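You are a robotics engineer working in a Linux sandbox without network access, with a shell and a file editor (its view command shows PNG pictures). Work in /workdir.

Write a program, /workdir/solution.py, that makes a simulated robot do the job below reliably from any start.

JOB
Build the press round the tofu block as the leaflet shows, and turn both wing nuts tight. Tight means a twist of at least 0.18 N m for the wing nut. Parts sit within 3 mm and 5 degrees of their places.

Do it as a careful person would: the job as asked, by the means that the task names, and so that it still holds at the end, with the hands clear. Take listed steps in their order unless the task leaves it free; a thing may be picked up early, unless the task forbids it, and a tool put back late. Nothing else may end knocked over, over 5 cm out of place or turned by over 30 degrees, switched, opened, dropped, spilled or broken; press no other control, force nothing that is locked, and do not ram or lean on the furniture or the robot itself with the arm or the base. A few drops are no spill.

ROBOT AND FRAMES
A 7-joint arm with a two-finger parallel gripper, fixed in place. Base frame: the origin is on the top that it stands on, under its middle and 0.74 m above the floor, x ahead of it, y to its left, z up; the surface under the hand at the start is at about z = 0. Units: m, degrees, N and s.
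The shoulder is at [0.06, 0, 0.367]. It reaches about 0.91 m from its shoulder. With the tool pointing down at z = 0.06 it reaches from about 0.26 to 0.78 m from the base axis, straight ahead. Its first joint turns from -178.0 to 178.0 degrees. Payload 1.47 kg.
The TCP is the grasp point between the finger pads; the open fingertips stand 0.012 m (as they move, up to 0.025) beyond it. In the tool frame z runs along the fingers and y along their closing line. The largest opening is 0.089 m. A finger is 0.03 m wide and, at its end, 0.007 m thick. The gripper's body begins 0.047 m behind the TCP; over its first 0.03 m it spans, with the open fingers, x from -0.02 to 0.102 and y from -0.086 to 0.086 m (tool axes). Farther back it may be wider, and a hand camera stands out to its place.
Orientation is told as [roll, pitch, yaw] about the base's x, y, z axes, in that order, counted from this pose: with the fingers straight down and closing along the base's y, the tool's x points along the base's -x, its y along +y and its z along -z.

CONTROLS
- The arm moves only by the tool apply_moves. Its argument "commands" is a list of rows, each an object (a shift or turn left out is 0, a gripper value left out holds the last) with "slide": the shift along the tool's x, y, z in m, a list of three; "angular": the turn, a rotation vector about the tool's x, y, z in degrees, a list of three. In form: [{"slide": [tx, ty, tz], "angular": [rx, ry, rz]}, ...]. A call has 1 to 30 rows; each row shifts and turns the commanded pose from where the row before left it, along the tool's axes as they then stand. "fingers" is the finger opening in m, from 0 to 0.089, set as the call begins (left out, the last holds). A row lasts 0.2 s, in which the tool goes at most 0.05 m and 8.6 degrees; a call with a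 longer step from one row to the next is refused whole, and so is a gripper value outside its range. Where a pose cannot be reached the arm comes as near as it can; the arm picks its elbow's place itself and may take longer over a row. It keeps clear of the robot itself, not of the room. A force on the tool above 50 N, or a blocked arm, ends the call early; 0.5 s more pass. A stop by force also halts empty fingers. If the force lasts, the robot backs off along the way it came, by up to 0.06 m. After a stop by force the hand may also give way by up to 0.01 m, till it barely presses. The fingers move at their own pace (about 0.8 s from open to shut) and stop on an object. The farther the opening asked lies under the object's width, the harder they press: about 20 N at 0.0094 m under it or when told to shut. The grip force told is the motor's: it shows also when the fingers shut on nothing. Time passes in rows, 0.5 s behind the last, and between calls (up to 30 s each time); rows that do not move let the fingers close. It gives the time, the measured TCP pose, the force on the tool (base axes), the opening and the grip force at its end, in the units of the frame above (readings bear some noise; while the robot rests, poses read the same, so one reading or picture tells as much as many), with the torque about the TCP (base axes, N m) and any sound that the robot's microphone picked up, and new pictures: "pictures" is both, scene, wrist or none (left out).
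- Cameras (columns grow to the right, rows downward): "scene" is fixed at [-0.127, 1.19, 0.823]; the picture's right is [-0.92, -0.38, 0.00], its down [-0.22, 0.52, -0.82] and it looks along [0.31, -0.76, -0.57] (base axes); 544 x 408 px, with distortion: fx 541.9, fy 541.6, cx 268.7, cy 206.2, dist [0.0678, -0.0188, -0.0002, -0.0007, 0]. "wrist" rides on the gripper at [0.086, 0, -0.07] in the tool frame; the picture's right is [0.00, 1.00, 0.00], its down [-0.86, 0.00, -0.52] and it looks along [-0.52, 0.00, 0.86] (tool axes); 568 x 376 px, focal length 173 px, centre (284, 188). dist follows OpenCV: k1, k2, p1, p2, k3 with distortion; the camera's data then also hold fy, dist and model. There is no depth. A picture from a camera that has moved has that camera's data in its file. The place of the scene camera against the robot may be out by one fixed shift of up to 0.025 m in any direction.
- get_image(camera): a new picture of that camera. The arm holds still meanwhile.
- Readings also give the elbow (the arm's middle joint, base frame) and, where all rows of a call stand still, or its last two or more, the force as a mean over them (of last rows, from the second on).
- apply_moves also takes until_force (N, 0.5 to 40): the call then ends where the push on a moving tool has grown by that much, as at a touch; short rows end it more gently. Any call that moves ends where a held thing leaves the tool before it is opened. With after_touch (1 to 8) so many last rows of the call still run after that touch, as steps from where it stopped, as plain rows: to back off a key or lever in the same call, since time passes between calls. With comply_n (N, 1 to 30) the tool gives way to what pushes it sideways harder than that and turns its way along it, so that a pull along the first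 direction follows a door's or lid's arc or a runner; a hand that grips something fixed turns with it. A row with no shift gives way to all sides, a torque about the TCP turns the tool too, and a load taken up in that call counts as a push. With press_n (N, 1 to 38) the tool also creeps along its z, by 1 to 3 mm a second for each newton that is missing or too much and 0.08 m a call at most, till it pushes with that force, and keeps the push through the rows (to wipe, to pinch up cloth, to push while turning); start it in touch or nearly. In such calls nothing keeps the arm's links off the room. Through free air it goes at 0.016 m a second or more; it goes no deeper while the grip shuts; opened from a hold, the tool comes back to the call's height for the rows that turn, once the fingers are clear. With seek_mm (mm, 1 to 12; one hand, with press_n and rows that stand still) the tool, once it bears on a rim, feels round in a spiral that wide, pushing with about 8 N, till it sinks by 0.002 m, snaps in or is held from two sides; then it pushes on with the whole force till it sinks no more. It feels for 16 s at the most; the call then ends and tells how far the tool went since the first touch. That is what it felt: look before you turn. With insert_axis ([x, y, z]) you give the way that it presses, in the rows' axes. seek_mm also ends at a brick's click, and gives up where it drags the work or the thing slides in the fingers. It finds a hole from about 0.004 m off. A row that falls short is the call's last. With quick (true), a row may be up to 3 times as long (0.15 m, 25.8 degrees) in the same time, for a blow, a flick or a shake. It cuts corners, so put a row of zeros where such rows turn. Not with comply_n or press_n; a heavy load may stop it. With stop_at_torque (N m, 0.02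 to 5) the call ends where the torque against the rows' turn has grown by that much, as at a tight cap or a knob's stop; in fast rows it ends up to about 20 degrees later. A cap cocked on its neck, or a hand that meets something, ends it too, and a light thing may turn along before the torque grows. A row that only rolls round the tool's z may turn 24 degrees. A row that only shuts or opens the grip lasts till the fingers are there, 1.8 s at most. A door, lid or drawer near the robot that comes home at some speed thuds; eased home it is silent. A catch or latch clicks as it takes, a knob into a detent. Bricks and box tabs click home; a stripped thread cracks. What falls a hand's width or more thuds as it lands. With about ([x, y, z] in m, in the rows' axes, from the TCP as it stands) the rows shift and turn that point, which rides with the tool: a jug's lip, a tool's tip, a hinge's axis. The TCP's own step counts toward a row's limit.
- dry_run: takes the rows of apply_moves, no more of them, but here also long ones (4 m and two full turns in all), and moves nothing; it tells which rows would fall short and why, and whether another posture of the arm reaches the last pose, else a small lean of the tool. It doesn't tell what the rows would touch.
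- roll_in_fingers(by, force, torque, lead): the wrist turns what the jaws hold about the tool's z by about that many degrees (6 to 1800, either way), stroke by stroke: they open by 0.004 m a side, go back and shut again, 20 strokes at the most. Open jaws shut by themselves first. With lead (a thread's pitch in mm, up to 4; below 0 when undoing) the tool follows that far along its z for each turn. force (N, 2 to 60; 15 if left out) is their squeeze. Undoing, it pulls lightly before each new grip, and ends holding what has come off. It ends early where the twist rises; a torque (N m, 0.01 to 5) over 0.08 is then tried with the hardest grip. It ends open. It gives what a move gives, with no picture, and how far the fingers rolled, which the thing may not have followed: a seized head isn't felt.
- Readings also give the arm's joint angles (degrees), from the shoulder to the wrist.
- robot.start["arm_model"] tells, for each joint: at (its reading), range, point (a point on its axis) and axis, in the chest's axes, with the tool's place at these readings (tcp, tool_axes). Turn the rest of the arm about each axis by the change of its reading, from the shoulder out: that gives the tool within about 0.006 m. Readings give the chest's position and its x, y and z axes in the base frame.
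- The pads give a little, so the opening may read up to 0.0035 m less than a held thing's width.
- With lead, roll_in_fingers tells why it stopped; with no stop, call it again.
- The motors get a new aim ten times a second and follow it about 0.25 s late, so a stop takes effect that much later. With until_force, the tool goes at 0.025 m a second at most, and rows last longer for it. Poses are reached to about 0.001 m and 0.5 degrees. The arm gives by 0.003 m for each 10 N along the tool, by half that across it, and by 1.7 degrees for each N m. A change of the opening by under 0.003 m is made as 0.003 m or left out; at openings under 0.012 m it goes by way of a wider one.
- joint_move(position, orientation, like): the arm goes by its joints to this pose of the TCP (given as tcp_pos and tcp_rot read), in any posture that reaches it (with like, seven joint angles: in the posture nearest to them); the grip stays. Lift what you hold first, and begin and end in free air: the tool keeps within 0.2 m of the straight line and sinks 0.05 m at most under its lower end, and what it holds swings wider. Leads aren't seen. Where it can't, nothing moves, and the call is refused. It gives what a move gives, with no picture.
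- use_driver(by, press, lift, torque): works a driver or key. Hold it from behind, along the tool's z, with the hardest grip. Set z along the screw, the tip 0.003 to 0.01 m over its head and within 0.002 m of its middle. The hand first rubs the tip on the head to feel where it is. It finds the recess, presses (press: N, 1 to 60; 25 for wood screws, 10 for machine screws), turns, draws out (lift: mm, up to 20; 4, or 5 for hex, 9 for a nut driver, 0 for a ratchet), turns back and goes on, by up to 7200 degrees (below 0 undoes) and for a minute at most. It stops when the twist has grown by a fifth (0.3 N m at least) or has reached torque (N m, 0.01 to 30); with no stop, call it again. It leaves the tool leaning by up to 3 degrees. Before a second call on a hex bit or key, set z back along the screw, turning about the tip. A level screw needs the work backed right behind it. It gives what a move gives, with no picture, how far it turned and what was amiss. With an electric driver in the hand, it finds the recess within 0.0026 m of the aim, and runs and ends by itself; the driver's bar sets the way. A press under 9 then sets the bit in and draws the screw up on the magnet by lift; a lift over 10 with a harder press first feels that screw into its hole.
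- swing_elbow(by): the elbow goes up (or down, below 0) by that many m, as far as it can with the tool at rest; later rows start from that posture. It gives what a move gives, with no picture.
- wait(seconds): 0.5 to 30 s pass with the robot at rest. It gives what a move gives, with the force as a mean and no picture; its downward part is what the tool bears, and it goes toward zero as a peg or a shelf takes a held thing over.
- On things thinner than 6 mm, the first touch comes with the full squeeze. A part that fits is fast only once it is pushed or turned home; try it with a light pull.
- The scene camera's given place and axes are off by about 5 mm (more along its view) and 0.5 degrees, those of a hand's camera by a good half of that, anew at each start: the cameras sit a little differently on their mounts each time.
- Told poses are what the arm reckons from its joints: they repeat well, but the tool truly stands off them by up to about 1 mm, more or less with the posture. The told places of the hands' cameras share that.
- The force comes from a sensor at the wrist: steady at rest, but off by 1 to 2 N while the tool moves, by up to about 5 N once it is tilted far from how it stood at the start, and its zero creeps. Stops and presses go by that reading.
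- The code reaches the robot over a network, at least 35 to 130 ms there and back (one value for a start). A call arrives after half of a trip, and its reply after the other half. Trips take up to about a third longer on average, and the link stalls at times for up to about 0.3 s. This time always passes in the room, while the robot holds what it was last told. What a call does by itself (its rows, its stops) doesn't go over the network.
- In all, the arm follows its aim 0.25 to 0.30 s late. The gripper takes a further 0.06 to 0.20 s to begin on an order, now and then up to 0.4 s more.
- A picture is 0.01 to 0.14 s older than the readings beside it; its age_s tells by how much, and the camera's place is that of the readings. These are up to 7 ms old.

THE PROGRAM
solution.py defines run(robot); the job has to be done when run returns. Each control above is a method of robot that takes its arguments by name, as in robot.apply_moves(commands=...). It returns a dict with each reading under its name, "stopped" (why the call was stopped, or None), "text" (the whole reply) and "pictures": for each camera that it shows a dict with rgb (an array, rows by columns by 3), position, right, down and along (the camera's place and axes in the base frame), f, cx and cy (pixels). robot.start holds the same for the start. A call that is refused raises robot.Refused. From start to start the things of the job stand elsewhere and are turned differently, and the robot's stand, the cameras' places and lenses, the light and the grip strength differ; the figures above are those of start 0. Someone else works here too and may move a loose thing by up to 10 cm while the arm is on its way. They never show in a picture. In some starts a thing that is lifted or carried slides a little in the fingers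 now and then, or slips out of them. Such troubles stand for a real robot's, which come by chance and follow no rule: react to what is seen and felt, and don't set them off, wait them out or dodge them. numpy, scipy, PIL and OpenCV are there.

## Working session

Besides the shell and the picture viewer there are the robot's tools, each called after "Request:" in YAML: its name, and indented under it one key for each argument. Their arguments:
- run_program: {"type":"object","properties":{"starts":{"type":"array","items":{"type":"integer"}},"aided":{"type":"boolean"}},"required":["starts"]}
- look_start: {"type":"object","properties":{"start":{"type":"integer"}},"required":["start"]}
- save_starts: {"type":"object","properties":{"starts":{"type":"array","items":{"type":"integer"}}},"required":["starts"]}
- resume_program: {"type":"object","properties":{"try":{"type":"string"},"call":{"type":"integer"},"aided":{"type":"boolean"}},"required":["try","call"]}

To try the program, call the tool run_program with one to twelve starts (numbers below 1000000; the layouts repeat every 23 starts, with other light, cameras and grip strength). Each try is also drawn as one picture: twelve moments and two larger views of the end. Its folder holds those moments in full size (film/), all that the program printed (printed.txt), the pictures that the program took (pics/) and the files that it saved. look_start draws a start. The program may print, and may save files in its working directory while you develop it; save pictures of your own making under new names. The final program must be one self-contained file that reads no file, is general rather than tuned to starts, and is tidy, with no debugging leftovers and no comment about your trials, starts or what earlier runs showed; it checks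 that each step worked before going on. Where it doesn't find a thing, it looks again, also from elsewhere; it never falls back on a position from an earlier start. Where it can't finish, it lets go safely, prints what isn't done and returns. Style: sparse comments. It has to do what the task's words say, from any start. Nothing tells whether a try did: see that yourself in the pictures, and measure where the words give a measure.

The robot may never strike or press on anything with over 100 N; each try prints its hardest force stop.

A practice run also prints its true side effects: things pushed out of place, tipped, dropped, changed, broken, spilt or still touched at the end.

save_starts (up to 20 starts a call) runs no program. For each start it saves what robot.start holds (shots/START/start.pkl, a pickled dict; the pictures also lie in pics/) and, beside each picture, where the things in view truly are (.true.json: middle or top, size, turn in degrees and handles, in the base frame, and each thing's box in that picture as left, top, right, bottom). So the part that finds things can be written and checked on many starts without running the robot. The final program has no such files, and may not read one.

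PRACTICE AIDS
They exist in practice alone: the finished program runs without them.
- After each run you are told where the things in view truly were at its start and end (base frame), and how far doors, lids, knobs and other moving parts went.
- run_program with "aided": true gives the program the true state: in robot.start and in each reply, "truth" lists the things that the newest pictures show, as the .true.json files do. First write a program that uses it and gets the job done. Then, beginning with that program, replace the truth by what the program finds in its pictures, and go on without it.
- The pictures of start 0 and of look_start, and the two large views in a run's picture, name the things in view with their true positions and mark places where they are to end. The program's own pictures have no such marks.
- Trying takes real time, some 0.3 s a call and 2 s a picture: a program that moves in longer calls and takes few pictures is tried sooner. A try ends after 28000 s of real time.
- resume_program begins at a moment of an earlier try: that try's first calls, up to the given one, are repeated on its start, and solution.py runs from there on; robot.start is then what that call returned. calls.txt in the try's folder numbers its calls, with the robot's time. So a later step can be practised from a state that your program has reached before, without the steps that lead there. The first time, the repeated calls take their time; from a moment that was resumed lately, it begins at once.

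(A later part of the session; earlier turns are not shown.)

Request:
run_program:
  starts: [207,208,209,210,211,212,213,214,215,216,217,218]

```text
start 207: the program ran to its end; ended at 1452 s after 689 calls; force stops 0; side effects: none; picture: runs/092_start207/film.png
truly, at the start (base frame, m): tofu press base middle [0.254, 0.185, 0.07], turned 84.0 degrees; tofu block middle [0.218, -0.055, 0.028], turned -90.0 degrees; long mould side middle [0.192, 0.482, 0.041], turned -87.0 degrees; short mould side middle [0.342, 0.49, 0.037], turned -87.0 degrees; black collar middle [0.384, -0.044, 0.016], turned 7.0 degrees; long mould side middle [0.267, 0.486, 0.041], turned -87.0 degrees; short mould side middle [0.417, 0.493, 0.037], turned -87.0 degrees; black collar middle [0.277, -0.143, 0.016], turned -113.0 degrees; press lid middle [0.218, -0.2, 0.03], turned -90.0 degrees; press bar middle [0.484, -0.184, 0.015], turned 96.0 degrees; wing nut middle [0.278, -0.285, 0.019], turned -115.0 degrees; wing nut middle [0.303, -0.21, 0.019], turned 61.0 degrees; tofu press leaflet middle [0.592, 0.196, 0.133], turned -90.0 degrees; teal board middle [0.313, -0.13, 0.005], turned -90.0 degrees
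truly, at the end (base frame, m): tofu press base middle [0.255, 0.185, 0.07], turned 85.0 degrees; long mould side middle [0.219, 0.188, 0.051], turned 85.0 degrees; short mould side middle [0.26, 0.237, 0.055], turned 175.0 degrees; black collar middle [0.263, 0.283, 0.126], turned -29.0 degrees; long mould side middle [0.291, 0.182, 0.051], turned -95.0 degrees; short mould side middle [0.251, 0.133, 0.055], turned -5.0 degrees; press lid middle [0.256, 0.186, 0.084], turned 85.0 degrees; press bar middle [0.256, 0.185, 0.112], turned -95.0 degrees; wing nut middle [0.247, 0.087, 0.143], turned 43.0 degrees; wing nut middle [0.263, 0.282, 0.143], turned 87.0 degrees; teal board middle [0.313, -0.13, 0.005], turned -90.0 degrees; tofu press leaflet middle [0.592, 0.196, 0.133], turned -90.0 degrees
Trying again: the tofu doesn't sit right.
The press is built and both wing nuts are tight.

start 208: the program ran to its end; ended at 1185 s after 585 calls; force stops 0; side effects: none; picture: runs/092_start208/film.png
truly, at the start (base frame, m): tofu press base middle [0.339, 0.232, 0.07], turned -92.0 degrees; tofu block middle [0.204, 0.001, 0.028], turned -94.0 degrees; long mould side middle [0.189, 0.511, 0.041], turned -89.0 degrees; short mould side middle [0.339, 0.514, 0.037], turned -89.0 degrees; black collar middle [0.316, 0.069, 0.016], turned 144.0 degrees; long mould side middle [0.264, 0.513, 0.041], turned -89.0 degrees; short mould side middle [0.414, 0.515, 0.037], turned -89.0 degrees; black collar middle [0.438, -0.158, 0.016], turned -163.0 degrees; press lid middle [0.193, -0.144, 0.03], turned -94.0 degrees; press bar middle [0.392, -0.088, 0.018], turned -94.0 degrees; wing nut middle [0.271, -0.008, 0.019], turned -97.0 degrees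; wing nut middle [0.33, -0.042, 0.019], turned -44.0 degrees; green board middle [0.303, 0.533, 0.011], turned -89.0 degrees; tofu press leaflet middle [0.599, 0.266, 0.133], turned -90.0 degrees
truly, at the end (base frame, m): tofu press base middle [0.339, 0.23, 0.07], turned -92.0 degrees; long mould side middle [0.303, 0.232, 0.051], turned -92.0 degrees; short mould side middle [0.341, 0.282, 0.055], turned 178.0 degrees; black collar middle [0.335, 0.132, 0.126], turned 7.0 degrees; long mould side middle [0.375, 0.229, 0.051], turned -92.0 degrees; short mould side middle [0.337, 0.178, 0.055], turned -2.0 degrees; black collar middle [0.343, 0.328, 0.126], turned -47.0 degrees; press lid middle [0.34, 0.23, 0.084], turned -92.0 degrees; press bar middle [0.339, 0.23, 0.112], turned 88.0 degrees; wing nut middle [0.335, 0.132, 0.143], turned 64.0 degrees; wing nut middle [0.343, 0.328, 0.143], turned -83.0 degrees; teal board middle [0.293, -0.081, 0.005], turned -94.0 degrees; tofu press leaflet middle [0.599, 0.266, 0.133], turned -90.0 degrees; green board middle [0.303, 0.533, 0.011], turned -89.0 degrees
The press is built and both wing nuts are tight.

start 209: the program ran to its end; ended at 1432 s after 701 calls; force stops 0; side effects: none; picture: runs/092_start209/film.png
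truly, at the start (base frame, m): tofu press base middle [0.518, 0.019, 0.07], turned -135.0 degrees; tofu block middle [0.264, -0.031, 0.028], turned 27.0 degrees; long mould side middle [0.613, 0.345, 0.041], turned -138.0 degrees; short mould side middle [0.713, 0.233, 0.037], turned -138.0 degrees; black collar middle [0.384, -0.086, 0.016], turned 144.0 degrees; long mould side middle [0.663, 0.289, 0.041], turned -138.0 degrees; short mould side middle [0.763, 0.177, 0.037], turned -138.0 degrees; black collar middle [0.407, -0.252, 0.011], turned 51.0 degrees; press lid middle [0.123, -0.186, 0.03], turned -102.0 degrees; press bar middle [0.327, -0.222, 0.018], turned -137.0 degrees; wing nut middle [0.256, -0.152, 0.019], turned -72.0 degrees; wing nut middle [0.163, -0.3, 0.009], turned -84.0 degrees; teal board middle [0.259, -0.148, 0.005], turned -137.0 degrees; tofu press leaflet middle [0.663, -0.182, 0.133], turned -134.0 degrees
truly, at the end (base frame, m): tofu press base middle [0.518, 0.018, 0.07], turned -136.0 degrees; long mould side middle [0.494, 0.044, 0.051], turned -136.0 degrees; short mould side middle [0.556, 0.054, 0.055], turned 134.0 degrees; black collar middle [0.589, 0.086, 0.126], turned -169.0 degrees; long mould side middle [0.543, -0.008, 0.051], turned -136.0 degrees; short mould side middle [0.481, -0.018, 0.055], turned 134.0 degrees; black collar middle [0.449, -0.051, 0.126], turned 124.0 degrees; press lid middle [0.518, 0.018, 0.084], turned 44.0 degrees; press bar middle [0.518, 0.017, 0.112], turned 44.0 degrees; wing nut middle [0.588, 0.086, 0.143], turned 53.0 degrees; wing nut middle [0.448, -0.051, 0.143], turned -72.0 degrees; teal board middle [0.259, -0.148, 0.005], turned -137.0 degrees; tofu press leaflet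 middle [0.663, -0.182, 0.133], turned -134.0 degrees
Trying again: the hand didn't get there (stopped in row 4: the held thing left the tool; the commanded pose is now the measured one).
Trying again: the wing nut didn't take the thread.
The press is built and both wing nuts are tight.

start 210: the program ran to its end; ended at 1195 s after 566 calls; force stops 0; side effects: none; picture: runs/092_start210/film.png
truly, at the start (base frame, m): tofu press base middle [0.294, 0.321, 0.07], turned -93.0 degrees; tofu block middle [0.241, 0.132, 0.028], turned -156.0 degrees; long mould side middle [0.192, 0.624, 0.041], turned -92.0 degrees; short mould side middle [0.342, 0.62, 0.037], turned -92.0 degrees; black collar middle [0.342, 0.113, 0.016], turned -54.0 degrees; long mould side middle [0.267, 0.622, 0.041], turned -92.0 degrees; short mould side middle [0.417, 0.617, 0.037], turned -92.0 degrees; black collar middle [0.291, -0.034, 0.016], turned -22.0 degrees; press lid middle [0.223, -0.02, 0.03], turned -92.0 degrees; press bar middle [0.484, -0.022, 0.016], turned 105.0 degrees; wing nut middle [0.38, -0.045, 0.019], turned -45.0 degrees; wing nut middle [0.342, -0.16, 0.009], turned -170.0 degrees
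truly, at the end (base frame, m): tofu press base middle [0.294, 0.32, 0.07], turned -92.0 degrees; long mould side middle [0.258, 0.322, 0.051], turned -92.0 degrees; short mould side middle [0.296, 0.373, 0.055], turned 178.0 degrees; black collar middle [0.298, 0.419, 0.126], turned 154.0 degrees; long mould side middle [0.33, 0.319, 0.051], turned -92.0 degrees; short mould side middle [0.292, 0.268, 0.055], turned -3.0 degrees; black collar middle [0.291, 0.222, 0.126], turned -58.0 degrees; press lid middle [0.295, 0.321, 0.084], turned -92.0 degrees; press bar middle [0.294, 0.32, 0.112], turned 88.0 degrees; wing nut middle [0.298, 0.418, 0.143], turned -93.0 degrees; wing nut middle [0.29, 0.223, 0.143], turned 95.0 degrees; teal board middle [0.313, 0.02, 0.005], turned -90.0 degrees; tofu press leaflet middle [0.588, 0.33, 0.133], turned -90.0 degrees
The press is built and both wing nuts are tight.

start 211: the program ran to its end; ended at 1329 s after 624 calls; force stops 0; side effects: none; picture: runs/092_start211/film.png
truly, at the start (base frame, m): tofu press base middle [0.321, 0.295, 0.07], turned -12.0 degrees; tofu block middle [0.214, 0.067, 0.028], turned -91.0 degrees; long mould side middle [0.194, 0.571, 0.041], turned -89.0 degrees; short mould side middle [0.344, 0.575, 0.037], turned -89.0 degrees; black collar middle [0.292, 0.127, 0.016], turned 63.0 degrees; long mould side middle [0.269, 0.573, 0.041], turned -89.0 degrees; short mould side middle [0.419, 0.576, 0.037], turned -89.0 degrees; black collar middle [0.272, 0.015, 0.016], turned 148.0 degrees; press lid middle [0.211, -0.078, 0.03], turned -91.0 degrees; press bar middle [0.458, -0.088, 0.018], turned 14.0 degrees; wing nut middle [0.481, -0.002, 0.009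], turned -97.0 degrees; wing nut middle [0.344, -0.183, 0.009], turned 69.0 degrees; tofu press leaflet middle [0.602, 0.272, 0.133], turned -90.0 degrees; green board middle [0.308, 0.594, 0.011], turned -89.0 degrees; teal board middle [0.307, -0.01, 0.005], turned -91.0 degrees
truly, at the end (base frame, m): tofu press base middle [0.321, 0.293, 0.07], turned -12.0 degrees; long mould side middle [0.313, 0.258, 0.051], turned 168.0 degrees; short mould side middle [0.372, 0.282, 0.055], turned -102.0 degrees; black collar middle [0.417, 0.273, 0.126], turned -36.0 degrees; long mould side middle [0.328, 0.328, 0.051], turned 168.0 degrees; short mould side middle [0.27, 0.304, 0.055], turned 78.0 degrees; black collar middle [0.226, 0.313, 0.126], turned 13.0 degrees; press lid middle [0.321, 0.293, 0.084], turned -12.0 degrees; press bar middle [0.322, 0.292, 0.112], turned -12.0 degrees; wing nut middle [0.417, 0.272, 0.143], turned 73.0 degrees; wing nut middle [0.225, 0.313, 0.143], turned 115.0 degrees; green board middle [0.308, 0.594, 0.011], turned -89.0 degrees; teal board middle [0.307, -0.01, 0.005], turned -91.0 degrees; tofu press leaflet middle [0.602, 0.272, 0.133], turned -90.0 degrees
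The press is built and both wing nuts are tight.

start 212: the program ran to its end; ended at 1179 s after 551 calls; force stops 0; side effects: none; picture: runs/092_start212/film.png
truly, at the start (base frame, m): tofu press base middle [0.286, -0.319, 0.07], turned 178.0 degrees; tofu block middle [-0.014, -0.252, 0.028], turned -8.0 degrees; long mould side middle [0.57, -0.198, 0.041], turned -180.0 degrees; short mould side middle [0.57, -0.348, 0.037], turned -180.0 degrees; black collar middle [0.066, -0.277, 0.016], turned -152.0 degrees; long mould side middle [0.57, -0.273, 0.041], turned -180.0 degrees; short mould side middle [0.57, -0.423, 0.037], turned -180.0 degrees; black collar middle [-0.156, -0.313, 0.016], turned -9.0 degrees; press lid middle [-0.18, -0.239, 0.03], turned 26.0 degrees; press bar middle [0.019, -0.391, 0.018], turned 166.0 degrees; wing nut middle [-0.088, -0.489, 0.011], turned 179.0 degrees; wing nut middle [-0.199, -0.351, 0.009], turned 3.0 degrees; green board middle [0.59, -0.313, 0.011], turned -180.0 degrees; tofu press leaflet middle [0.288, -0.586, 0.133], turned -180.0 degrees
truly, at the end (base frame, m): tofu press base middle [0.286, -0.319, 0.07], turned 178.0 degrees; long mould side middle [0.286, -0.284, 0.051], turned 178.0 degrees; short mould side middle [0.338, -0.321, 0.055], turned -92.0 degrees; black collar middle [0.383, -0.322, 0.126], turned 130.0 degrees; long mould side middle [0.285, -0.356, 0.051], turned 178.0 degrees; short mould side middle [0.233, -0.318, 0.055], turned -92.0 degrees; black collar middle [0.188, -0.316, 0.126], turned -37.0 degrees; press lid middle [0.284, -0.319, 0.084], turned -1.0 degrees; press bar middle [0.285, -0.319, 0.112], turned 178.0 degrees; wing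 nut middle [0.384, -0.322, 0.143], turned 170.0 degrees; wing nut middle [0.188, -0.316, 0.143], turned -25.0 degrees; teal board middle [-0.03, -0.313, 0.005], turned -180.0 degrees; tofu press leaflet middle [0.288, -0.586, 0.133], turned -180.0 degrees; green board middle [0.59, -0.313, 0.011], turned -180.0 degrees
The press is built and both wing nuts are tight.

start 213: the program ran to its end; ended at 1120 s after 534 calls; force stops 0; side effects: none; picture: runs/092_start213/film.png
truly, at the start (base frame, m): tofu press base middle [0.306, 0.286, 0.07], turned -18.0 degrees; tofu block middle [0.226, 0.061, 0.028], turned -104.0 degrees; long mould side middle [0.191, 0.585, 0.041], turned -92.0 degrees; short mould side middle [0.341, 0.581, 0.037], turned -92.0 degrees; black collar middle [0.372, 0.064, 0.016], turned 171.0 degrees; long mould side middle [0.266, 0.583, 0.041], turned -92.0 degrees; short mould side middle [0.415, 0.579, 0.037], turned -92.0 degrees; black collar middle [0.283, -0.074, 0.016], turned -88.0 degrees; press lid middle [0.218, -0.1, 0.03], turned -90.0 degrees; press bar middle [0.413, -0.03, 0.018], turned -90.0 degrees; wing nut middle [0.365, -0.037, 0.019], turned -132.0 degrees; wing nut middle [0.331, -0.185, 0.019], turned -141.0 degrees; tofu press leaflet middle [0.601, 0.302, 0.133], turned -89.0 degrees; green board middle [0.306, 0.602, 0.011], turned -92.0 degrees; teal board middle [0.313, -0.03, 0.005], turned -90.0 degrees
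truly, at the end (base frame, m): tofu press base middle [0.306, 0.286, 0.07], turned -18.0 degrees; long mould side middle [0.295, 0.251, 0.051], turned 162.0 degrees; short mould side middle [0.256, 0.302, 0.055], turned 72.0 degrees; black collar middle [0.399, 0.256, 0.126], turned -72.0 degrees; long mould side middle [0.317, 0.32, 0.051], turned 162.0 degrees; short mould side middle [0.355, 0.269, 0.055], turned 72.0 degrees; black collar middle [0.213, 0.317, 0.126], turned -64.0 degrees; press lid middle [0.306, 0.287, 0.084], turned 162.0 degrees; press bar middle [0.305, 0.287, 0.112], turned 162.0 degrees; wing nut middle [0.213, 0.317, 0.143], turned -92.0 degrees; wing nut middle [0.399, 0.256, 0.143], turned 81.0 degrees; green board middle [0.306, 0.602, 0.011], turned -92.0 degrees; tofu press leaflet middle [0.601, 0.302, 0.133], turned -89.0 degrees; teal board middle [0.313, -0.03, 0.005], turned -90.0 degrees
Trying again: the fingers didn't get down to the lid.
The press is built and both wing nuts are tight.

start 214: the program ran to its end; ended at 1190 s after 579 calls; force stops 0; side effects: none; picture: runs/092_start214/film.png
truly, at the start (base frame, m): tofu press base middle [0.338, -0.217, 0.07], turned -90.0 degrees; tofu block middle [0.191, -0.418, 0.028], turned 18.0 degrees; long mould side middle [0.196, 0.067, 0.041], turned -91.0 degrees; short mould side middle [0.346, 0.065, 0.037], turned -91.0 degrees; black collar middle [0.285, -0.397, 0.016], turned -106.0 degrees; long mould side middle [0.271, 0.066, 0.041], turned -91.0 degrees; short mould side middle [0.421, 0.064, 0.037], turned -91.0 degrees; black collar middle [0.271, -0.694, 0.016], turned -63.0 degrees; press lid middle [0.213, -0.549, 0.03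], turned -35.0 degrees; press bar middle [0.448, -0.552, 0.018], turned 16.0 degrees; wing nut middle [0.297, -0.466, 0.019], turned 93.0 degrees; wing nut middle [0.32, -0.68, 0.019], turned 17.0 degrees; tofu press leaflet middle [0.588, -0.22, 0.133], turned -90.0 degrees; green board middle [0.311, 0.086, 0.011], turned -91.0 degrees
truly, at the end (base frame, m): tofu press base middle [0.337, -0.216, 0.07], turned -90.0 degrees; long mould side middle [0.301, -0.217, 0.051], turned 90.0 degrees; short mould side middle [0.337, -0.165, 0.055], turned -180.0 degrees; black collar middle [0.338, -0.314, 0.126], turned -106.0 degrees; long mould side middle [0.373, -0.217, 0.051], turned -90.0 degrees; short mould side middle [0.337, -0.269, 0.055], turned 180.0 degrees; black collar middle [0.338, -0.119, 0.126], turned 166.0 degrees; press lid middle [0.337, -0.217, 0.084], turned -90.0 degrees; press bar middle [0.337, -0.217, 0.112], turned 90.0 degrees; wing nut middle [0.337, -0.314, 0.143], turned -22.0 degrees; wing nut middle [0.337, -0.118, 0.143], turned -137.0 degrees; green board middle [0.311, 0.086, 0.011], turned -91.0 degrees; tofu press leaflet middle [0.588, -0.22, 0.133], turned -90.0 degrees
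Trying again: the wing nut isn't in the fingers.
The press is built and both wing nuts are tight.

start 215: the program ran to its end; ended at 2175 s after 699 calls; force stops 0; side effects: none; picture: runs/092_start215/film.png
truly, at the start (base frame, m): tofu press base middle [0.351, 0.279, 0.07], turned -91.0 degrees; tofu block middle [0.214, 0.039, 0.028], turned -89.0 degrees; long mould side middle [0.198, 0.561, 0.041], turned -90.0 degrees; short mould side middle [0.348, 0.561, 0.037], turned -90.0 degrees; black collar middle [0.277, 0.085, 0.016], turned -13.0 degrees; long mould side middle [0.273, 0.561, 0.041], turned -90.0 degrees; short mould side middle [0.423, 0.562, 0.037], turned -90.0 degrees; black collar middle [0.359, 0.031, 0.016], turned -16.0 degrees; press lid middle [0.255, -0.209, 0.028], turned -51.0 degrees; press bar middle [0.411, -0.033, 0.018], turned -89.0 degrees; wing nut middle [0.462, -0.078, 0.019], turned -127.0 degrees; wing nut middle [0.309, -0.076, 0.019], turned 120.0 degrees; tofu press leaflet middle [0.597, 0.278, 0.133], turned -91.0 degrees; teal board middle [0.311, -0.034, 0.005], turned -89.0 degrees
truly, at the end (base frame, m): tofu press base middle [0.352, 0.272, 0.07], turned -92.0 degrees; long mould side middle [0.388, 0.271, 0.051], turned -92.0 degrees; short mould side middle [0.353, 0.325, 0.055], turned -2.0 degrees; black collar middle [0.277, 0.085, 0.016], turned -13.0 degrees; long mould side middle [0.316, 0.274, 0.051], turned -92.0 degrees; short mould side middle [0.35, 0.22, 0.055], turned -2.0 degrees; black collar middle [0.355, 0.37, 0.126], turned 159.0 degrees; press lid middle [0.351, 0.271, 0.084], turned -92.0 degrees; press bar middle [0.352, 0.273, 0.112],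 turned -92.0 degrees; wing nut middle [0.46, -0.08, 0.019], turned -127.0 degrees; wing nut middle [0.307, -0.074, 0.019], turned 120.0 degrees; teal board middle [0.311, -0.034, 0.005], turned -89.0 degrees
Trying again: the tofu can't be gripped where it lies.
Trying again: the tofu can't be gripped where it lies.
Trying again: the tofu can't be gripped where it lies.
Trying again: the long side isn't where it was.
Trying again: the collar can't be gripped where it lies.
Trying again: the collar can't be gripped where it lies.
Trying again: the collar isn't where it was.
Trying again: the collar isn't where it was.
Trying again: the collar can't be gripped where it lies.
Trying again: the collar can't be gripped where it lies.
Trying again: the collar can't be gripped where it lies.
Trying again: the collar can't be gripped where it lies.
Trying again: the collar can't be gripped where it lies.
Trying again: the collar isn't where it was.
Trying again: the collar can't be gripped where it lies.
Trying again: the collar can't be gripped where it lies.
Trying again: the collar isn't where it was.
Trying again: the collar can't be gripped where it lies.
Trying again: the collar can't be gripped where it lies.
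Trying again: the collar can't be gripped where it lies.
Trying again: the collar isn't where it was.
Stopped: the collar wasn't found. Not done: collar, wing nut, wing nut.

start 216: the program ran to its end; ended at 1095 s after 553 calls; force stops 0; side effects: none; picture: runs/092_start216/film.png
truly, at the start (base frame, m): tofu press base middle [0.283, 0.3, 0.07], turned -106.0 degrees; tofu block middle [0.227, 0.089, 0.028], turned 175.0 degrees; long mould side middle [0.199, 0.601, 0.041], turned -90.0 degrees; short mould side middle [0.349, 0.601, 0.037], turned -90.0 degrees; black collar middle [0.367, 0.104, 0.016], turned 176.0 degrees; long mould side middle [0.274, 0.601, 0.041], turned -90.0 degrees; short mould side middle [0.424, 0.601, 0.037], turned -90.0 degrees; black collar middle [0.268, -0.064, 0.016], turned 9.0 degrees; press lid middle [0.21, -0.121, 0.03], turned -87.0 degrees; press bar middle [0.435, -0.058, 0.018], turned 132.0 degrees; wing nut middle [0.314, -0.087, 0.021], turned -87.0 degrees; wing nut middle [0.411, -0.201, 0.019], turned 103.0 degrees; tofu press leaflet middle [0.595, 0.31, 0.133], turned -92.0 degrees; teal board middle [0.302, -0.047, 0.005], turned -87.0 degrees
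truly, at the end (base frame, m): tofu press base middle [0.283, 0.3, 0.07], turned -106.0 degrees; long mould side middle [0.248, 0.31, 0.051], turned -106.0 degrees; short mould side middle [0.297, 0.35, 0.055], turned 164.0 degrees; black collar middle [0.31, 0.394, 0.126], turned 82.0 degrees; long mould side middle [0.317, 0.29, 0.051], turned -106.0 degrees; short mould side middle [0.268, 0.25, 0.055], turned -16.0 degrees; black collar middle [0.256, 0.207, 0.126], turned -50.0 degrees; press lid middle [0.282, 0.301, 0.084], turned -106.0 degrees; press bar middle [0.283, 0.301, 0.112], turned -106.0 degrees; wing nut middle [0.31, 0.394, 0.143], turned -84.0 degrees; wing nut middle [0.255, 0.206, 0.143], turned 98.0 degrees; teal board middle [0.302, -0.047, 0.005], turned -87.0 degrees; tofu press leaflet middle [0.595, 0.31, 0.133], turned -92.0 degrees
The press is built and both wing nuts are tight.

start 217: the program ran to its end; ended at 1392 s after 668 calls; force stops 0; side effects: none; picture: runs/092_start217/film.png
truly, at the start (base frame, m): tofu press base middle [0.337, 0.166, 0.07], turned -172.0 degrees; tofu block middle [0.236, -0.048, 0.028], turned 123.0 degrees; long mould side middle [0.198, 0.52, 0.041], turned -90.0 degrees; short mould side middle [0.348, 0.52, 0.037], turned -90.0 degrees; black collar middle [0.319, 0.02, 0.016], turned 110.0 degrees; long mould side middle [0.273, 0.52, 0.041], turned -90.0 degrees; short mould side middle [0.423, 0.52, 0.037], turned -90.0 degrees; black collar middle [0.492, -0.077, 0.006], turned -91.0 degrees; press lid middle [0.215, -0.252, 0.03], turned -16.0 degrees; press bar middle [0.384, -0.172, 0.018], turned 78.0 degrees; wing nut middle [0.27, -0.183, 0.019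], turned -150.0 degrees; wing nut middle [0.453, -0.198, 0.019], turned 6.0 degrees; green board middle [0.313, 0.54, 0.011], turned -90.0 degrees
truly, at the end (base frame, m): tofu press base middle [0.334, 0.163, 0.07], turned -172.0 degrees; long mould side middle [0.329, 0.198, 0.051], turned -171.0 degrees; short mould side middle [0.386, 0.17, 0.055], turned -82.0 degrees; black collar middle [0.237, 0.148, 0.126], turned -177.0 degrees; long mould side middle [0.339, 0.127, 0.051], turned -171.0 degrees; short mould side middle [0.283, 0.155, 0.055], turned 98.0 degrees; black collar middle [0.431, 0.177, 0.126], turned 24.0 degrees; press lid middle [0.335, 0.163, 0.084], turned 8.0 degrees; press bar middle [0.334, 0.163, 0.112], turned -172.0 degrees; wing nut middle [0.237, 0.148, 0.143], turned -31.0 degrees; wing nut middle [0.431, 0.177, 0.143], turned 61.0 degrees; teal board middle [0.299, -0.125, 0.005], turned -94.0 degrees; tofu press leaflet middle [0.596, 0.216, 0.133], turned -92.0 degrees; green board middle [0.313, 0.54, 0.011], turned -90.0 degrees
Trying again: the arm stopped on its way (the held thing left the tool; the commanded pose is now the measured one).
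Trying again: the long side isn't in the fingers.
The press is built and both wing nuts are tight.

start 218: the program ran to its end; ended at 1296 s after 616 calls; force stops 0; side effects: none; picture: runs/092_start218/film.png
truly, at the start (base frame, m): tofu press base middle [0.335, 0.282, 0.07], turned -83.0 degrees; tofu block middle [0.237, 0.062, 0.028], turned 129.0 degrees; long mould side middle [0.198, 0.57, 0.041], turned -90.0 degrees; short mould side middle [0.348, 0.57, 0.037], turned -90.0 degrees; black collar middle [0.347, 0.06, 0.016], turned -40.0 degrees; long mould side middle [0.273, 0.57, 0.041], turned -90.0 degrees; short mould side middle [0.423, 0.57, 0.037], turned -90.0 degrees; black collar middle [0.453, 0.008, 0.016], turned -112.0 degrees; press lid middle [0.22, -0.09, 0.03], turned -80.0 degrees; press bar middle [0.404, -0.03, 0.018], turned -92.0 degrees; wing nut middle [0.315, -0.019, 0.019], turned 45.0 degrees; wing nut middle [0.478, -0.059, 0.009], turned 127.0 degrees; green board middle [0.313, 0.59, 0.011], turned -90.0 degrees
truly, at the end (base frame, m): tofu press base middle [0.335, 0.282, 0.07], turned -83.0 degrees; long mould side middle [0.299, 0.277, 0.051], turned -83.0 degrees; short mould side middle [0.329, 0.333, 0.055], turned -173.0 degrees; black collar middle [0.346, 0.185, 0.126], turned 65.0 degrees; long mould side middle [0.37, 0.286, 0.051], turned 97.0 degrees; short mould side middle [0.341, 0.23, 0.055], turned 7.0 degrees; black collar middle [0.323, 0.379, 0.126], turned -15.0 degrees; press lid middle [0.335, 0.281, 0.084], turned -83.0 degrees; press bar middle [0.335, 0.281, 0.112], turned 97.0 degrees; wing nut middle [0.323, 0.379, 0.143], turned 91.0 degrees;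 wing nut middle [0.347, 0.184, 0.143], turned -122.0 degrees; teal board middle [0.304, -0.027, 0.005], turned -92.0 degrees; tofu press leaflet middle [0.595, 0.32, 0.133], turned -91.0 degrees
Trying again: the long side isn't in the fingers.
Trying again: the fingers didn't get down to the lid.
Trying again: the fingers didn't get down to the lid.
The press is built and both wing nuts are tight.
```

```bash
cd /workdir && ls runs/092_start215 && ls runs/092_start215/pics | wc -l && head -40 runs/092_start215/calls.txt | cut -c1-200; cat dev/sheet.py dev/pv.py dev/rs.py
```

```text
calls.txt
film
film.png
pics
printed.txt
solution.py
456
1 0.9 s apply_moves
2 3.3 s joint_move
3 3.5 s get_image
4 5.2 s joint_move
5 5.3 s get_image
6 6.8 s joint_move
7 6.9 s get_image
8 8.6 s joint_move
9 8.7 s get_image
10 11.0 s joint_move
11 11.1 s get_image
12 12.7 s joint_move
13 12.8 s get_image
14 15.1 s joint_move
15 15.2 s get_image
16 20.0 s joint_move
17 21.7 s apply_moves
18 21.8 s get_image
19 22.9 s apply_moves
20 27.7 s joint_move
21 28.6 s apply_moves
22 28.7 s get_image
23 29.8 s apply_moves
24 32.1 s joint_move
25 32.9 s apply_moves
26 33.0 s get_image
27 35.5 s apply_moves
28 37.1 s apply_moves
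29 37.2 s get_image
30 41.4 s apply_moves
31 42.9 s apply_moves
32 46.5 s joint_move
33 46.6 s get_image
34 51.9 s joint_move
35 52.1 s get_image
36 63.4 s joint_move
37 63.5 s get_image
38 68.9 s joint_move
39 69.0 s get_image
40 104.6 s joint_move
import sys,glob,cv2,numpy as np
run=sys.argv[1].replace('_','_start'); fs=sorted(glob.glob(f'/workdir/runs/{run}/pics/*wrist.png'),key=lambda f:int(f.split('/')[-1].split('_')[0]))
ims=[]
for a in range(int(sys.argv[2]),min(int(sys.argv[3]),len(fs))):
    im=cv2.resize(cv2.imread(fs[a])[:320],(200,113),interpolation=cv2.INTER_AREA); cv2.putText(im,str(a),(3,14),0,0.5,(0,0,255),2); ims.append(im)
while len(ims)%7: ims.append(ims[0]*0)
cv2.imwrite('/workdir/tmp/n.png',np.vstack([np.hstack(ims[i:i+7]) for i in range(0,len(ims),7)])); print(len(fs))
import sys,glob,cv2,numpy as np
run=sys.argv[1].replace('_','_start'); fs=sorted(glob.glob(f'/workdir/runs/{run}/pics/*wrist.png'))
ims=[]
for a in sys.argv[2:]:
    f=fs[int(a)]; im=cv2.imread(f)[20:330,100:470]; im=cv2.resize(im,None,fx=1.1,fy=1.1,interpolation=cv2.INTER_CUBIC); cv2.putText(im,a+' '+f.split('/')[-1][:3],(3,18),0,0.6,(0,0,255),2); ims.append(im)
while len(ims)%3: ims.append(ims[0]*0)
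cv2.imwrite('/workdir/tmp/n.png',np.vstack([np.hstack(ims[i:i+3]) for i in range(0,len(ims),3)]))
"rs.py run call [experiment.py]: builds solution.py that resumes from a logged state"
import sys,glob,pickle,os
run,call=sys.argv[1],int(sys.argv[2])
S=pickle.load(open(glob.glob(f'/workdir/runs/{run.replace("_","_start")}{"" if "_" in run else "*"}/states.pkl')[0],'rb'))
keys=[k for k in S if k[0]==call]
if not keys: print(list(S)); sys.exit(1)
t=f"\n_D={S[keys[0]]!r}\n_N0[0]={call}\n"
if len(sys.argv)>3: t+=open(sys.argv[3]).read()+"\ndef _run(robot):\n    b=Builder(robot); exp(b,*_restore(b,_D))\n"
else: t+="Builder.survey=lambda s:_restore(s,_D)\n"
open('/workdir/tmp/rs_.py','w').write(t); os.system('/workdir/mk.sh dev/trace.py tmp/rs_.py'); print(keys)
```

View /workdir/runs/092_start215/film.png

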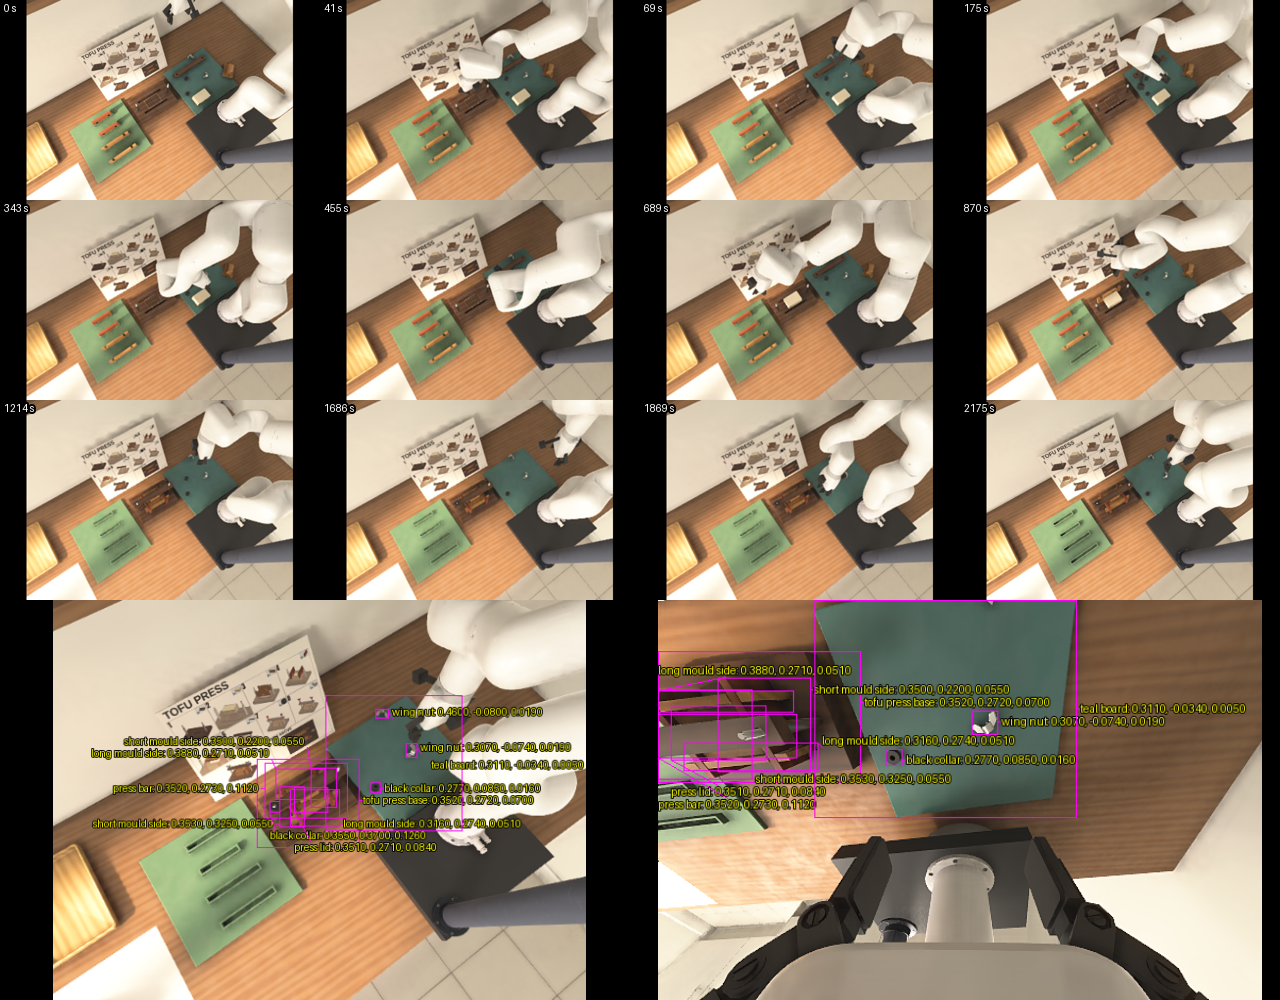

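```bash
cd /workdir && cat src/c_fit.py src/c_gind.py
```

```text
# ---------------------------------------------------------------- pictures and edge fitting

def silhouette(shape, outlines):
    mask = np.zeros(shape, np.uint8)
    for outline in outlines:
        cv2.fillConvexPoly(mask, cv2.convexHull((np.clip(outline, -9999, 9999) * 8).astype(np.int32)), 1, shift=3)
    return mask


def steepest(image):
    return np.percentile(np.hypot(*np.gradient(image[:len(image) * 2 // 3].mean(2))), 98) + 1e-9


class View:
    """A wrist picture with the pose of the camera that took it."""

    def __init__(self, picture, camera, tool, opening):
        self.rgb, self.camera, self.tool, self.opening = picture["rgb"], camera, tool, opening
        self.focal, self.middle = picture["f"], np.array([picture["cx"], picture["cy"]]) - 0.5
        self.tone = cv2.GaussianBlur(self.rgb.astype(np.float32) + 25, (0, 0), 0.6)
        sharpness = steepest(np.log(self.tone)) / steepest(cv2.GaussianBlur(np.log(self.tone), (0, 0), 1.5))
        self.gain = np.clip((1.9 / sharpness) ** 2, 1, 1.8)  # Makes up for a soft lens.
        self.colours = np.log(self.tone) @ np.float32([[1, 0, 0], [-1, 1, 1], [0, -1, 0]])
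        hand = [self.project(tool(piece)) for piece in finger_pieces(opening) + [box(30, 50, (-80, -50))]]
        self.clear = 1 - cv2.dilate(silhouette(self.rgb.shape[:2], hand), np.ones((5, 5)))

    def project(self, points):
        local = (np.asarray(points) - self.camera.p) @ self.camera.R
        return self.middle + self.focal * local[..., :2] / np.maximum(local[..., 2:], 1e-4)

    def cast(self, points, z):
        """Where the lines of sight through the points meet a level."""
        eye = self.camera.p
        return eye + (points - eye) * (eye[2] - z) / np.maximum(eye[2] - points[:, 2:], 0.01)

    def on_table(self, pixels):
        return self.cast(self.camera(np.column_stack([(pixels - self.middle) / self.focal, np.ones(len(pixels))])), 0)

    def covered(self, things):
        """A mask of the pixels that the things take up."""
        return silhouette(self.clear.shape, [self.project(pose(piece)) for kind, pose in things for piece in kind.pieces
                                             if self.camera.inv()(pose(piece))[:, 2].min() > 0])

    def shows(self, pixels, border=3):
        size = np.array(self.clear.shape[::-1])
        inside = np.all((pixels >= border) & (pixels <= size - 1 - border), axis=-1)
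        at = np.clip(pixels, 0, size - 1).round().astype(int)
        return inside & (self.clear[at[..., 1], at[..., 0]] > 0)

    def sees(self, points, things):
        """Which of the points are in the picture and not hidden by the things."""
        seen = self.shows(self.project(points))
        for kind, pose in things:
            seen[seen] = ~kind.hides(pose.inv()(points[seen]), pose.inv()(self.camera.p))
        return seen


def sample(image, pixels):
    pixels = np.clip(pixels, -9, 9999).astype(np.float32)
    return cv2.remap(image, pixels[..., 0], pixels[..., 1], cv2.INTER_LINEAR, borderMode=cv2.BORDER_REPLICATE)


class Edges:
    """The edge points of a posed solid that a view shows, and the picture's edges next to them."""

    def __init__(self, view, solid, pose, others, reach):
        index = solid.edges_seen_from(pose.inv()(view.camera.p))
        points = pose(solid.points[index])
        keep = view.sees(points, others)
        self.view, self.index, self.points = view, index[keep], points[keep]
        self.pixels = view.project(self.points)
        run = view.project(self.points + solid.stretches[self.index] @ pose.R.T / 2) - self.pixels
        self.length = np.minimum(np.linalg.norm(run, axis=1), 1.5)
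        self.normals = unit(run)[:, ::-1] * [1, -1]
        self.offset = self.strength = np.zeros(len(run))
        if len(run):
            self._search(unit(run), solid.kind[self.index], reach)

    def _search(self, run, kind, reach):
        steps = np.arange(-2 * reach - 4, 2 * reach + 5) / 2
        line = self.pixels[:, None] + steps[:, None] * self.normals[:, None]
        tone = sum(sample(self.view.tone, line + k * run[:, None]) for k in (-1, 0, 1))
        tone /= np.sqrt(tone.mean(1, keepdims=True) * tone.min(1, keepdims=True))
        step = np.sqrt(((tone[:, 4:-2] - tone[:, 2:-4]) ** 2).mean(2))
        ridge = (tone[:, 3:-3] - (tone[:, 6:] + tone[:, :-6]) / 2).mean(2)
        response = np.where(kind[:, None] == STEP, step, np.maximum(ridge * kind[:, None], 0))
        before, at, after, steps = response[:, :-2], response[:, 1:-1], response[:, 2:], steps[4:-4]
        peaks = at * ((at >= before) & (at > after))
        best = np.arange(len(at)), (np.minimum(peaks, 0.08) * np.exp(-(steps / reach) ** 2)).argmax(1)
        bend = np.maximum(2 * at[best] - before[best] - after[best], 1e-9)
        self.offset = steps[best[1]] + np.clip((after[best] - before[best]) / bend / 4, -0.25, 0.25)
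        self.strength = np.clip((peaks[best] * self.view.gain - 0.012) / 0.04, 0, 1)

    def slopes(self):
        """How many pixels each point moves across its edge for a metre along each axis."""
        camera = self.view.camera
        local = (self.points - camera.p) @ camera.R
        back = -(self.normals * local[:, :2]).sum(1, keepdims=True) / local[:, 2:]
        return np.hstack([self.normals, back]) * self.view.focal / local[:, 2:] @ camera.R.T

    def agreement(self, within=0.8):
        return self.strength * np.exp(-(self.offset / within) ** 2)


def edges_of_group(view, solid, pose, riders, others, reach):
    group = [(solid, pose)] + [(kind, pose @ offset) for kind, offset in riders]
    return [Edges(view, *member, [*others, *group[:i], *group[i + 1:]], reach) for i, member in enumerate(group)]


def robust_step(jacobian, offsets, weights, stiffness, pull, scale):
    step = np.zeros(len(pull))
    for _ in range(4):
        w = weights / (1 + ((offsets - jacobian @ step) / scale) ** 2) ** 2
        step = np.linalg.solve(jacobian.T * w @ jacobian + stiffness, jacobian.T * w @ offsets - stiffness @ pull)
    return step


def nudged(pose, step):
    return Pose(pose.p + step[:3], cv2.Rodrigues(step[3:6])[0] @ pose.R)


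FREE = (20, 20, 20, 30, 30, 30)
FLAT = (20, 20, 0.1, 0.01, 0.01, 30)
TIPPED = (20, 20, 0.3, 8, 8, 30)
PROPPED = (20, 20, 6, 10, 10, 30)
SEATED = (5, 5, 1, 1.5, 1.5, 10)


def fit(solid, pose, views, others=(), slack=FREE, reaches=(6, 4, 3, 2, 2), axes=np.eye(3), riders=()):
    """Moves a solid, with the things that ride on it, onto the pictures' edges.

    slack is its freedom along and about the axes (mm, degrees).
    Returns the pose and the share of the edges that the pictures bear out."""
    frame = np.kron(np.eye(2), axes)
    stiffness = frame @ np.diag((np.array(slack) * np.repeat([MM, np.pi / 180], 3)) ** -2.0) @ frame.T
    moved, score = np.zeros(6), 0.0
    for reach in reaches if views else ():
        found = [edges for view in views for edges in edges_of_group(view, solid, pose, riders, others, reach)]
        points, slopes, offsets, length, strength, agreement = (
            np.concatenate(c) for c in zip(*[(e.points, e.slopes(), e.offset, e.length, e.strength, e.agreement())
                                             for e in found]))
        if len(points) < 12:
            return pose, 0.0
        step = robust_step(np.hstack([slopes, np.cross(points - pose.p, slopes)]), offsets, length * strength,
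                           stiffness, moved, reach / 2)
        pose, moved, score = nudged(pose, step), moved + step, agreement @ length / length.sum()
    return pose, score


def calibrate(base, seat, views, reaches=(5, 4, 3, 3, 2, 2, 2, 2)):
    """Fits the base and the camera's seat on its mount together. Returns both, and the fit's score."""
    slack = np.array([*FLAT, 5, 5, 8, 0.7, 0.7, 0.7]) * np.tile(np.repeat([MM, np.pi / 180], 3), 2)
    cameras, score = [view.camera for view in views], 0.0
    moved = np.concatenate([np.zeros(6), seat.p, cv2.Rodrigues(seat.R)[0].ravel()])
    for reach in reaches:
        rows = []
        for view, camera in zip(views, cameras):
            eye = view.camera = camera @ seat
            e = Edges(view, BASE, base, (), reach)
            slopes = e.slopes()
            jacobian = [slopes, np.cross(e.points - base.p, slopes),
                        -slopes @ eye.R, -np.cross(e.points - eye.p, slopes) @ eye.R]
            rows.append((np.hstack(jacobian), e.offset, e.length, e.strength, e.agreement()))
        jacobian, offsets, length, strength, agreement = map(np.concatenate, zip(*rows))
        step = robust_step(jacobian, offsets, length * strength, np.diag(slack ** -2.0), moved, reach / 2)
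        base, seat, moved = nudged(base, step), nudged(seat, step[6:]), moved + step
        score = agreement @ length / length.sum()
    for view, camera in zip(views, cameras):
        view.camera = camera
    return base, seat, score


def best_fit(solid, starts, views, *settings, **options):
    """The fit from the first of several poses, unless one from another is clearly better."""
    fits = [fit(solid, start, views, *settings, **options) for start in starts]
    best = max(fits, key=second)
    return best if best[1] > fits[0][1] + 0.04 else fits[0]


def by_bores(pose, views, others=()):
    """Slides the bar along its length till its bores lie on dark spots. Returns the pose, and how dark they are."""
    shifts = np.arange(-45, 46)[:, None] * MM * X
    total, weight = 0.3, 3
    for view, x in itertools.product(views, (-STUD_X, STUD_X)):
        face = np.copysign(8, pose.inv()(view.camera.p)[2])
        inner, outer = (pose(circle(x, radius, face, 8) + shifts[:, None]) for radius in (2, 9))
        within, around = (sample(view.colours, view.project(ring))[..., 2] for ring in (inner, outer))
        size = np.prod(np.ptp(view.project(inner), axis=1), axis=1)
        worth = np.minimum(4 * size, 15) * view.sees(inner[:, 0], others)
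        total, weight = total + worth * np.clip(np.sort(around)[:, 1] - within.mean(1), 0, 1), weight + worth
    best = np.argmax(total / weight - 2 * np.abs(shifts[:, 0]))
    return pose @ Pose(shifts[best]), (total / weight)[best]


def way_out(tool):
    """The steepest direction in which the pads slide off a part."""
    return unit(Z - tool.y * tool.y[2])


def fit_in_hand(kind, pose, view):
    """Fits a held part, which can slide down and swivel between the pads."""
    tool, up = view.tool, way_out(view.tool)
    across, slack = np.cross(tool.y, up), (3, 0.5, 2, 0.5, 3, 0.5)
    slides = [0 * up, -5 * up, -10 * up]
    if kind is not NUT:
        faces = [np.cross(np.cross(pose.z, tool.y), pose.z), pose.z] if kind is COLLAR else pose.R.T
        face = max(faces, key=lambda axis: abs(axis @ tool.y))
        pose = pose.turned(swing(face * np.sign(face @ tool.y), tool.y), tool.p)
        pose, slack = pose.shifted(tool.y * (tool.y @ (tool.p - pose.p))), (3, 0.5, 1, 0.3, 1, 0.5)
    if kind in (NUT, COLLAR) and abs(pose.z[2]) > 0.95:
        slack = 0.3, 0.3, 2, 0.3, 0.7, 0.5
    if kind is LONG_SIDE and abs(pose.y @ tool.y) > 0.9:
        slack = 1, 0.5, 1, 0.2, 0.2, 0.5
    if kind is SHORT_SIDE and abs(pose.y @ tool.y) > 0.9:
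        slack, slides = (0.5, 0.5, 1, 0.2, 0.2, 0.5), slides[:1]
    starts = [pose.shifted(slide * MM) for slide in slides]
    if kind is BAR:
        starts += [pose.turned(turn(tool.y, swivel), tool.p) for swivel in (-4, 4)]
        starts = [start @ Pose(shift * MM * X) for start in starts for shift in (0, -4, 4)]
        starts += [by_bores(pose, [view])[0]]
    return best_fit(kind, starts, [view], slack=slack, axes=np.stack([across, tool.y, up], 1))


# ---------------------------------------------------------------- finding things

def level_grid(spot, z, cell, half):
    ticks = np.arange(-half, half + 1) * cell
    return np.stack(np.broadcast_arrays(spot[0] + ticks, spot[1] + ticks[:, None], z), -1)


def views_of(spot, views, count=3, spread=0.03):
    """The views that show a spot best."""
    around = spot + spread * np.array([0 * X, X, -X, Y, -Y])
    worth = [view.shows(view.project(around)).mean() ** 2 / np.linalg.norm(view.camera.p - spot) for view in views]
    return [views[i] for i in np.argsort(worth)[::-1][:count] if worth[i] > 0.4]


def apart(found, distance, angle=360):
    """The scored poses that aren't like a better one, best first."""
    kept = []
    for score, pose in sorted(found, key=lambda item: -item[0]):
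        if all(pose.distance(other) > distance or pose.angle(other) > angle for other in kept):
            kept.append(pose)
            yield score, pose


def base_sightings(view, cell=2.5 * MM):
    """Where a view shows the base's white outline between its two dark grooves."""
    pattern = np.zeros((281, 281), np.float32)
    for tone, x, y in (0.8, 45, 29), (0, 43, 27), (-1, 75, (31, 41)), (-1, 75, (-41, -31)):
        pattern[silhouette(pattern.shape, [box(x, y, (0,))[:, :2] * 4 / cell + 140]) > 0] = tone
    grid = level_grid(view.tool.p, BASE_TOP * MM, cell, 150)
    tone = sample(view.colours[..., 2], view.project(grid))
    detail = (tone - cv2.GaussianBlur(tone, (0, 0), 3)) * view.shows(view.project(grid))
    for yaw in range(0, 180, 3):
        turned = cv2.warpAffine(pattern, cv2.getRotationMatrix2D((140, 140), -yaw, 1), pattern.shape)
        turned = cv2.GaussianBlur(turned, (0, 0), 3)[::4, ::4]
        match = cv2.matchTemplate(detail, turned - cv2.GaussianBlur(turned, (0, 0), 3), cv2.TM_CCORR)
        _, best, _, at = cv2.minMaxLoc(match / np.sqrt(cv2.blur(detail ** 2, (61, 61)) + 1e-3)[35:-35, 35:-35])
        yield best, Pose(grid[at[1] + 35, at[0] + 35], turn(Z, yaw)).at_height(0)


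def rough_calibration(views):
    """The base's pose and the shift of the camera on its mount that explain where each view shows the base."""
    apparent = [best_fit(BASE, [pose for _, pose in itertools.islice(apart(base_sightings(view), 2 * MM, 2), 4)],
                         [view], slack=(20, 20, 10, 0.01, 0.01, 30))[0] for view in views]
    effects = np.vstack([np.column_stack([X, Y, -view.camera.R]) for view in views])
    solution = np.linalg.lstsq(effects, np.concatenate([pose.p for pose in apparent]), rcond=None)[0]
    return Pose([*solution[:2], 0], apparent[0].R), Pose(solution[2:])


def press_sightings(base, riders, views):
    """For each turn of the base, the shift that best lays its edges and its riders' on the pictures' edges."""
    shifts, yaws, scores = level_grid(0 * X, 0, 4 * MM, 30).reshape(-1, 1, 3), range(-30, 31, 3), 0
    for view in views:
        found = edges_of_group(view, BASE, base, riders, (), 1)
        points, normals = (np.vstack(column)[::4] for column in zip(*[(e.points, e.normals) for e in found]))
        slope = np.dstack(np.gradient(cv2.GaussianBlur(view.colours[..., 2], (0, 0), 1))[::-1])
        across = (dot(sample(slope, view.project((points - base.p) @ turn(Z, -yaw) + base.p + shifts)), normals)
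                  for yaw in yaws)
        scores = scores + np.array([np.minimum(np.abs(values), 0.04).mean((1, 2)) for values in across])
    for yaw, row in zip(yaws, scores):
        yield row.max(), Pose(base.p + shifts[row.argmax(), 0], turn(Z, yaw) @ base.R)


def dark_spots(tone):
    ring = np.uint8(np.abs(np.hypot(*np.mgrid[-2:3, -2:3]) - 2) < 0.5)
    return cv2.dilate(np.clip(cv2.erode(tone, ring) - tone, 0, 0.4), np.ones((3, 3)))


def sightings(kind, rests, views, spot, radius, ignored=()):
    """For each way a thing could rest near a spot, the place where its outline best encloses its colour."""
    sizes = np.sort(kind.high - kind.low)
    cell = np.clip(np.sqrt(sizes[1] * sizes[2]) / 20, 1.8 * MM, 8 * MM)
    half, play = int(1.25 * kind.radius / cell) + 4, int(radius / cell) + 1
    level = spot[2] + 0.01
    grid = level_grid(spot, level, cell, half + play)
    pixels = [view.project(grid) for view in views]
    seen = np.float32([view.shows(at, 0) for view, at in zip(views, pixels)])
    maps = np.float32([kind.likeness(sample(view.colours, at)) * (1 - sample(view.covered(ignored), at))
                       for view, at in zip(views, pixels)])
    seen /= np.maximum(seen.sum(0), 1)
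    maps *= seen
    if not views or cv2.blur(maps.sum(0), (5, 5))[half:-half, half:-half].max() < 0.15:
        return
    spots = seen * [dark_spots(sample(view.colours, at)[..., 2]) for view, at in zip(views, pixels)]
    for rest, period in rests:
        height = spot[2] - (kind.corners @ rest[2]).min()
        for yaw in np.arange(0, period, 15 if kind.radius < 0.06 else 7.5):
            pose, contrast = Pose([*spot[:2], height], turn(Z, yaw) @ rest), 0
            for view, alike, dark in zip(views, maps, spots):
                shadows = [view.cast(pose(piece), level) for piece in kind.pieces]
                inside = silhouette((2 * half + 1,) * 2, [(s - spot)[:, :2] / cell + half for s in shadows])
                rim = inside - cv2.erode(inside, np.ones((9, 9)))
                ring = cv2.dilate(inside, np.ones((7, 7))) - inside
                kernel = np.float32(rim / max(rim.sum(), 1) - ring / max(ring.sum(), 1))
                contrast = contrast + cv2.matchTemplate(alike, kernel, cv2.TM_CCORR)
                if kind is BAR:
                    mouths = pose(box(STUD_X, (0,), (np.copysign(8, pose.inv()(view.camera.p)[2]),)))
                    for x, y in np.clip((view.cast(mouths, level) - spot)[:, :2] / cell + half, 0, 2 * half):
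                        contrast = contrast + dark[round(y):, round(x):][:2 * play + 1, :2 * play + 1]
            _, best, _, at = cv2.minMaxLoc(contrast)
            yield best, pose.shifted(np.array([at[0] - play, at[1] - play, 0]) * cell)


def colour_contrast(kind, pose, views, ignored, backdrop):
    """How much more a posed thing has its colour than its surroundings do, where no backdrop shows through."""
    sums = np.zeros((2, 3))
    for view in views:
        inside = view.covered([(kind, pose)])
        ring = cv2.dilate(inside, np.ones((7, 7))) & ~inside & ~view.covered(ignored)
        for total, mask in zip(sums, (inside, ring)):
            pixels = np.argwhere(mask & view.clear)
            stride = len(pixels) // 500 + 1
            pixels = pixels[::stride]
            plain = pixels[view.sees(view.on_table(pixels[:, ::-1]), backdrop)]
            total += stride * np.array([kind.likeness(view.colours[tuple(plain.T)]).sum(), len(plain), len(pixels)])
    within, around = sums[:, 0] / np.maximum(sums[:, 1], 0.4 * sums[:, 2] + 1)
    return within - around


def lookalikes(kind, things):
    return [thing for thing in things if thing.kind in SEATS and kind.likeness(np.array(thing.kind.colour)) > 0.1]
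```

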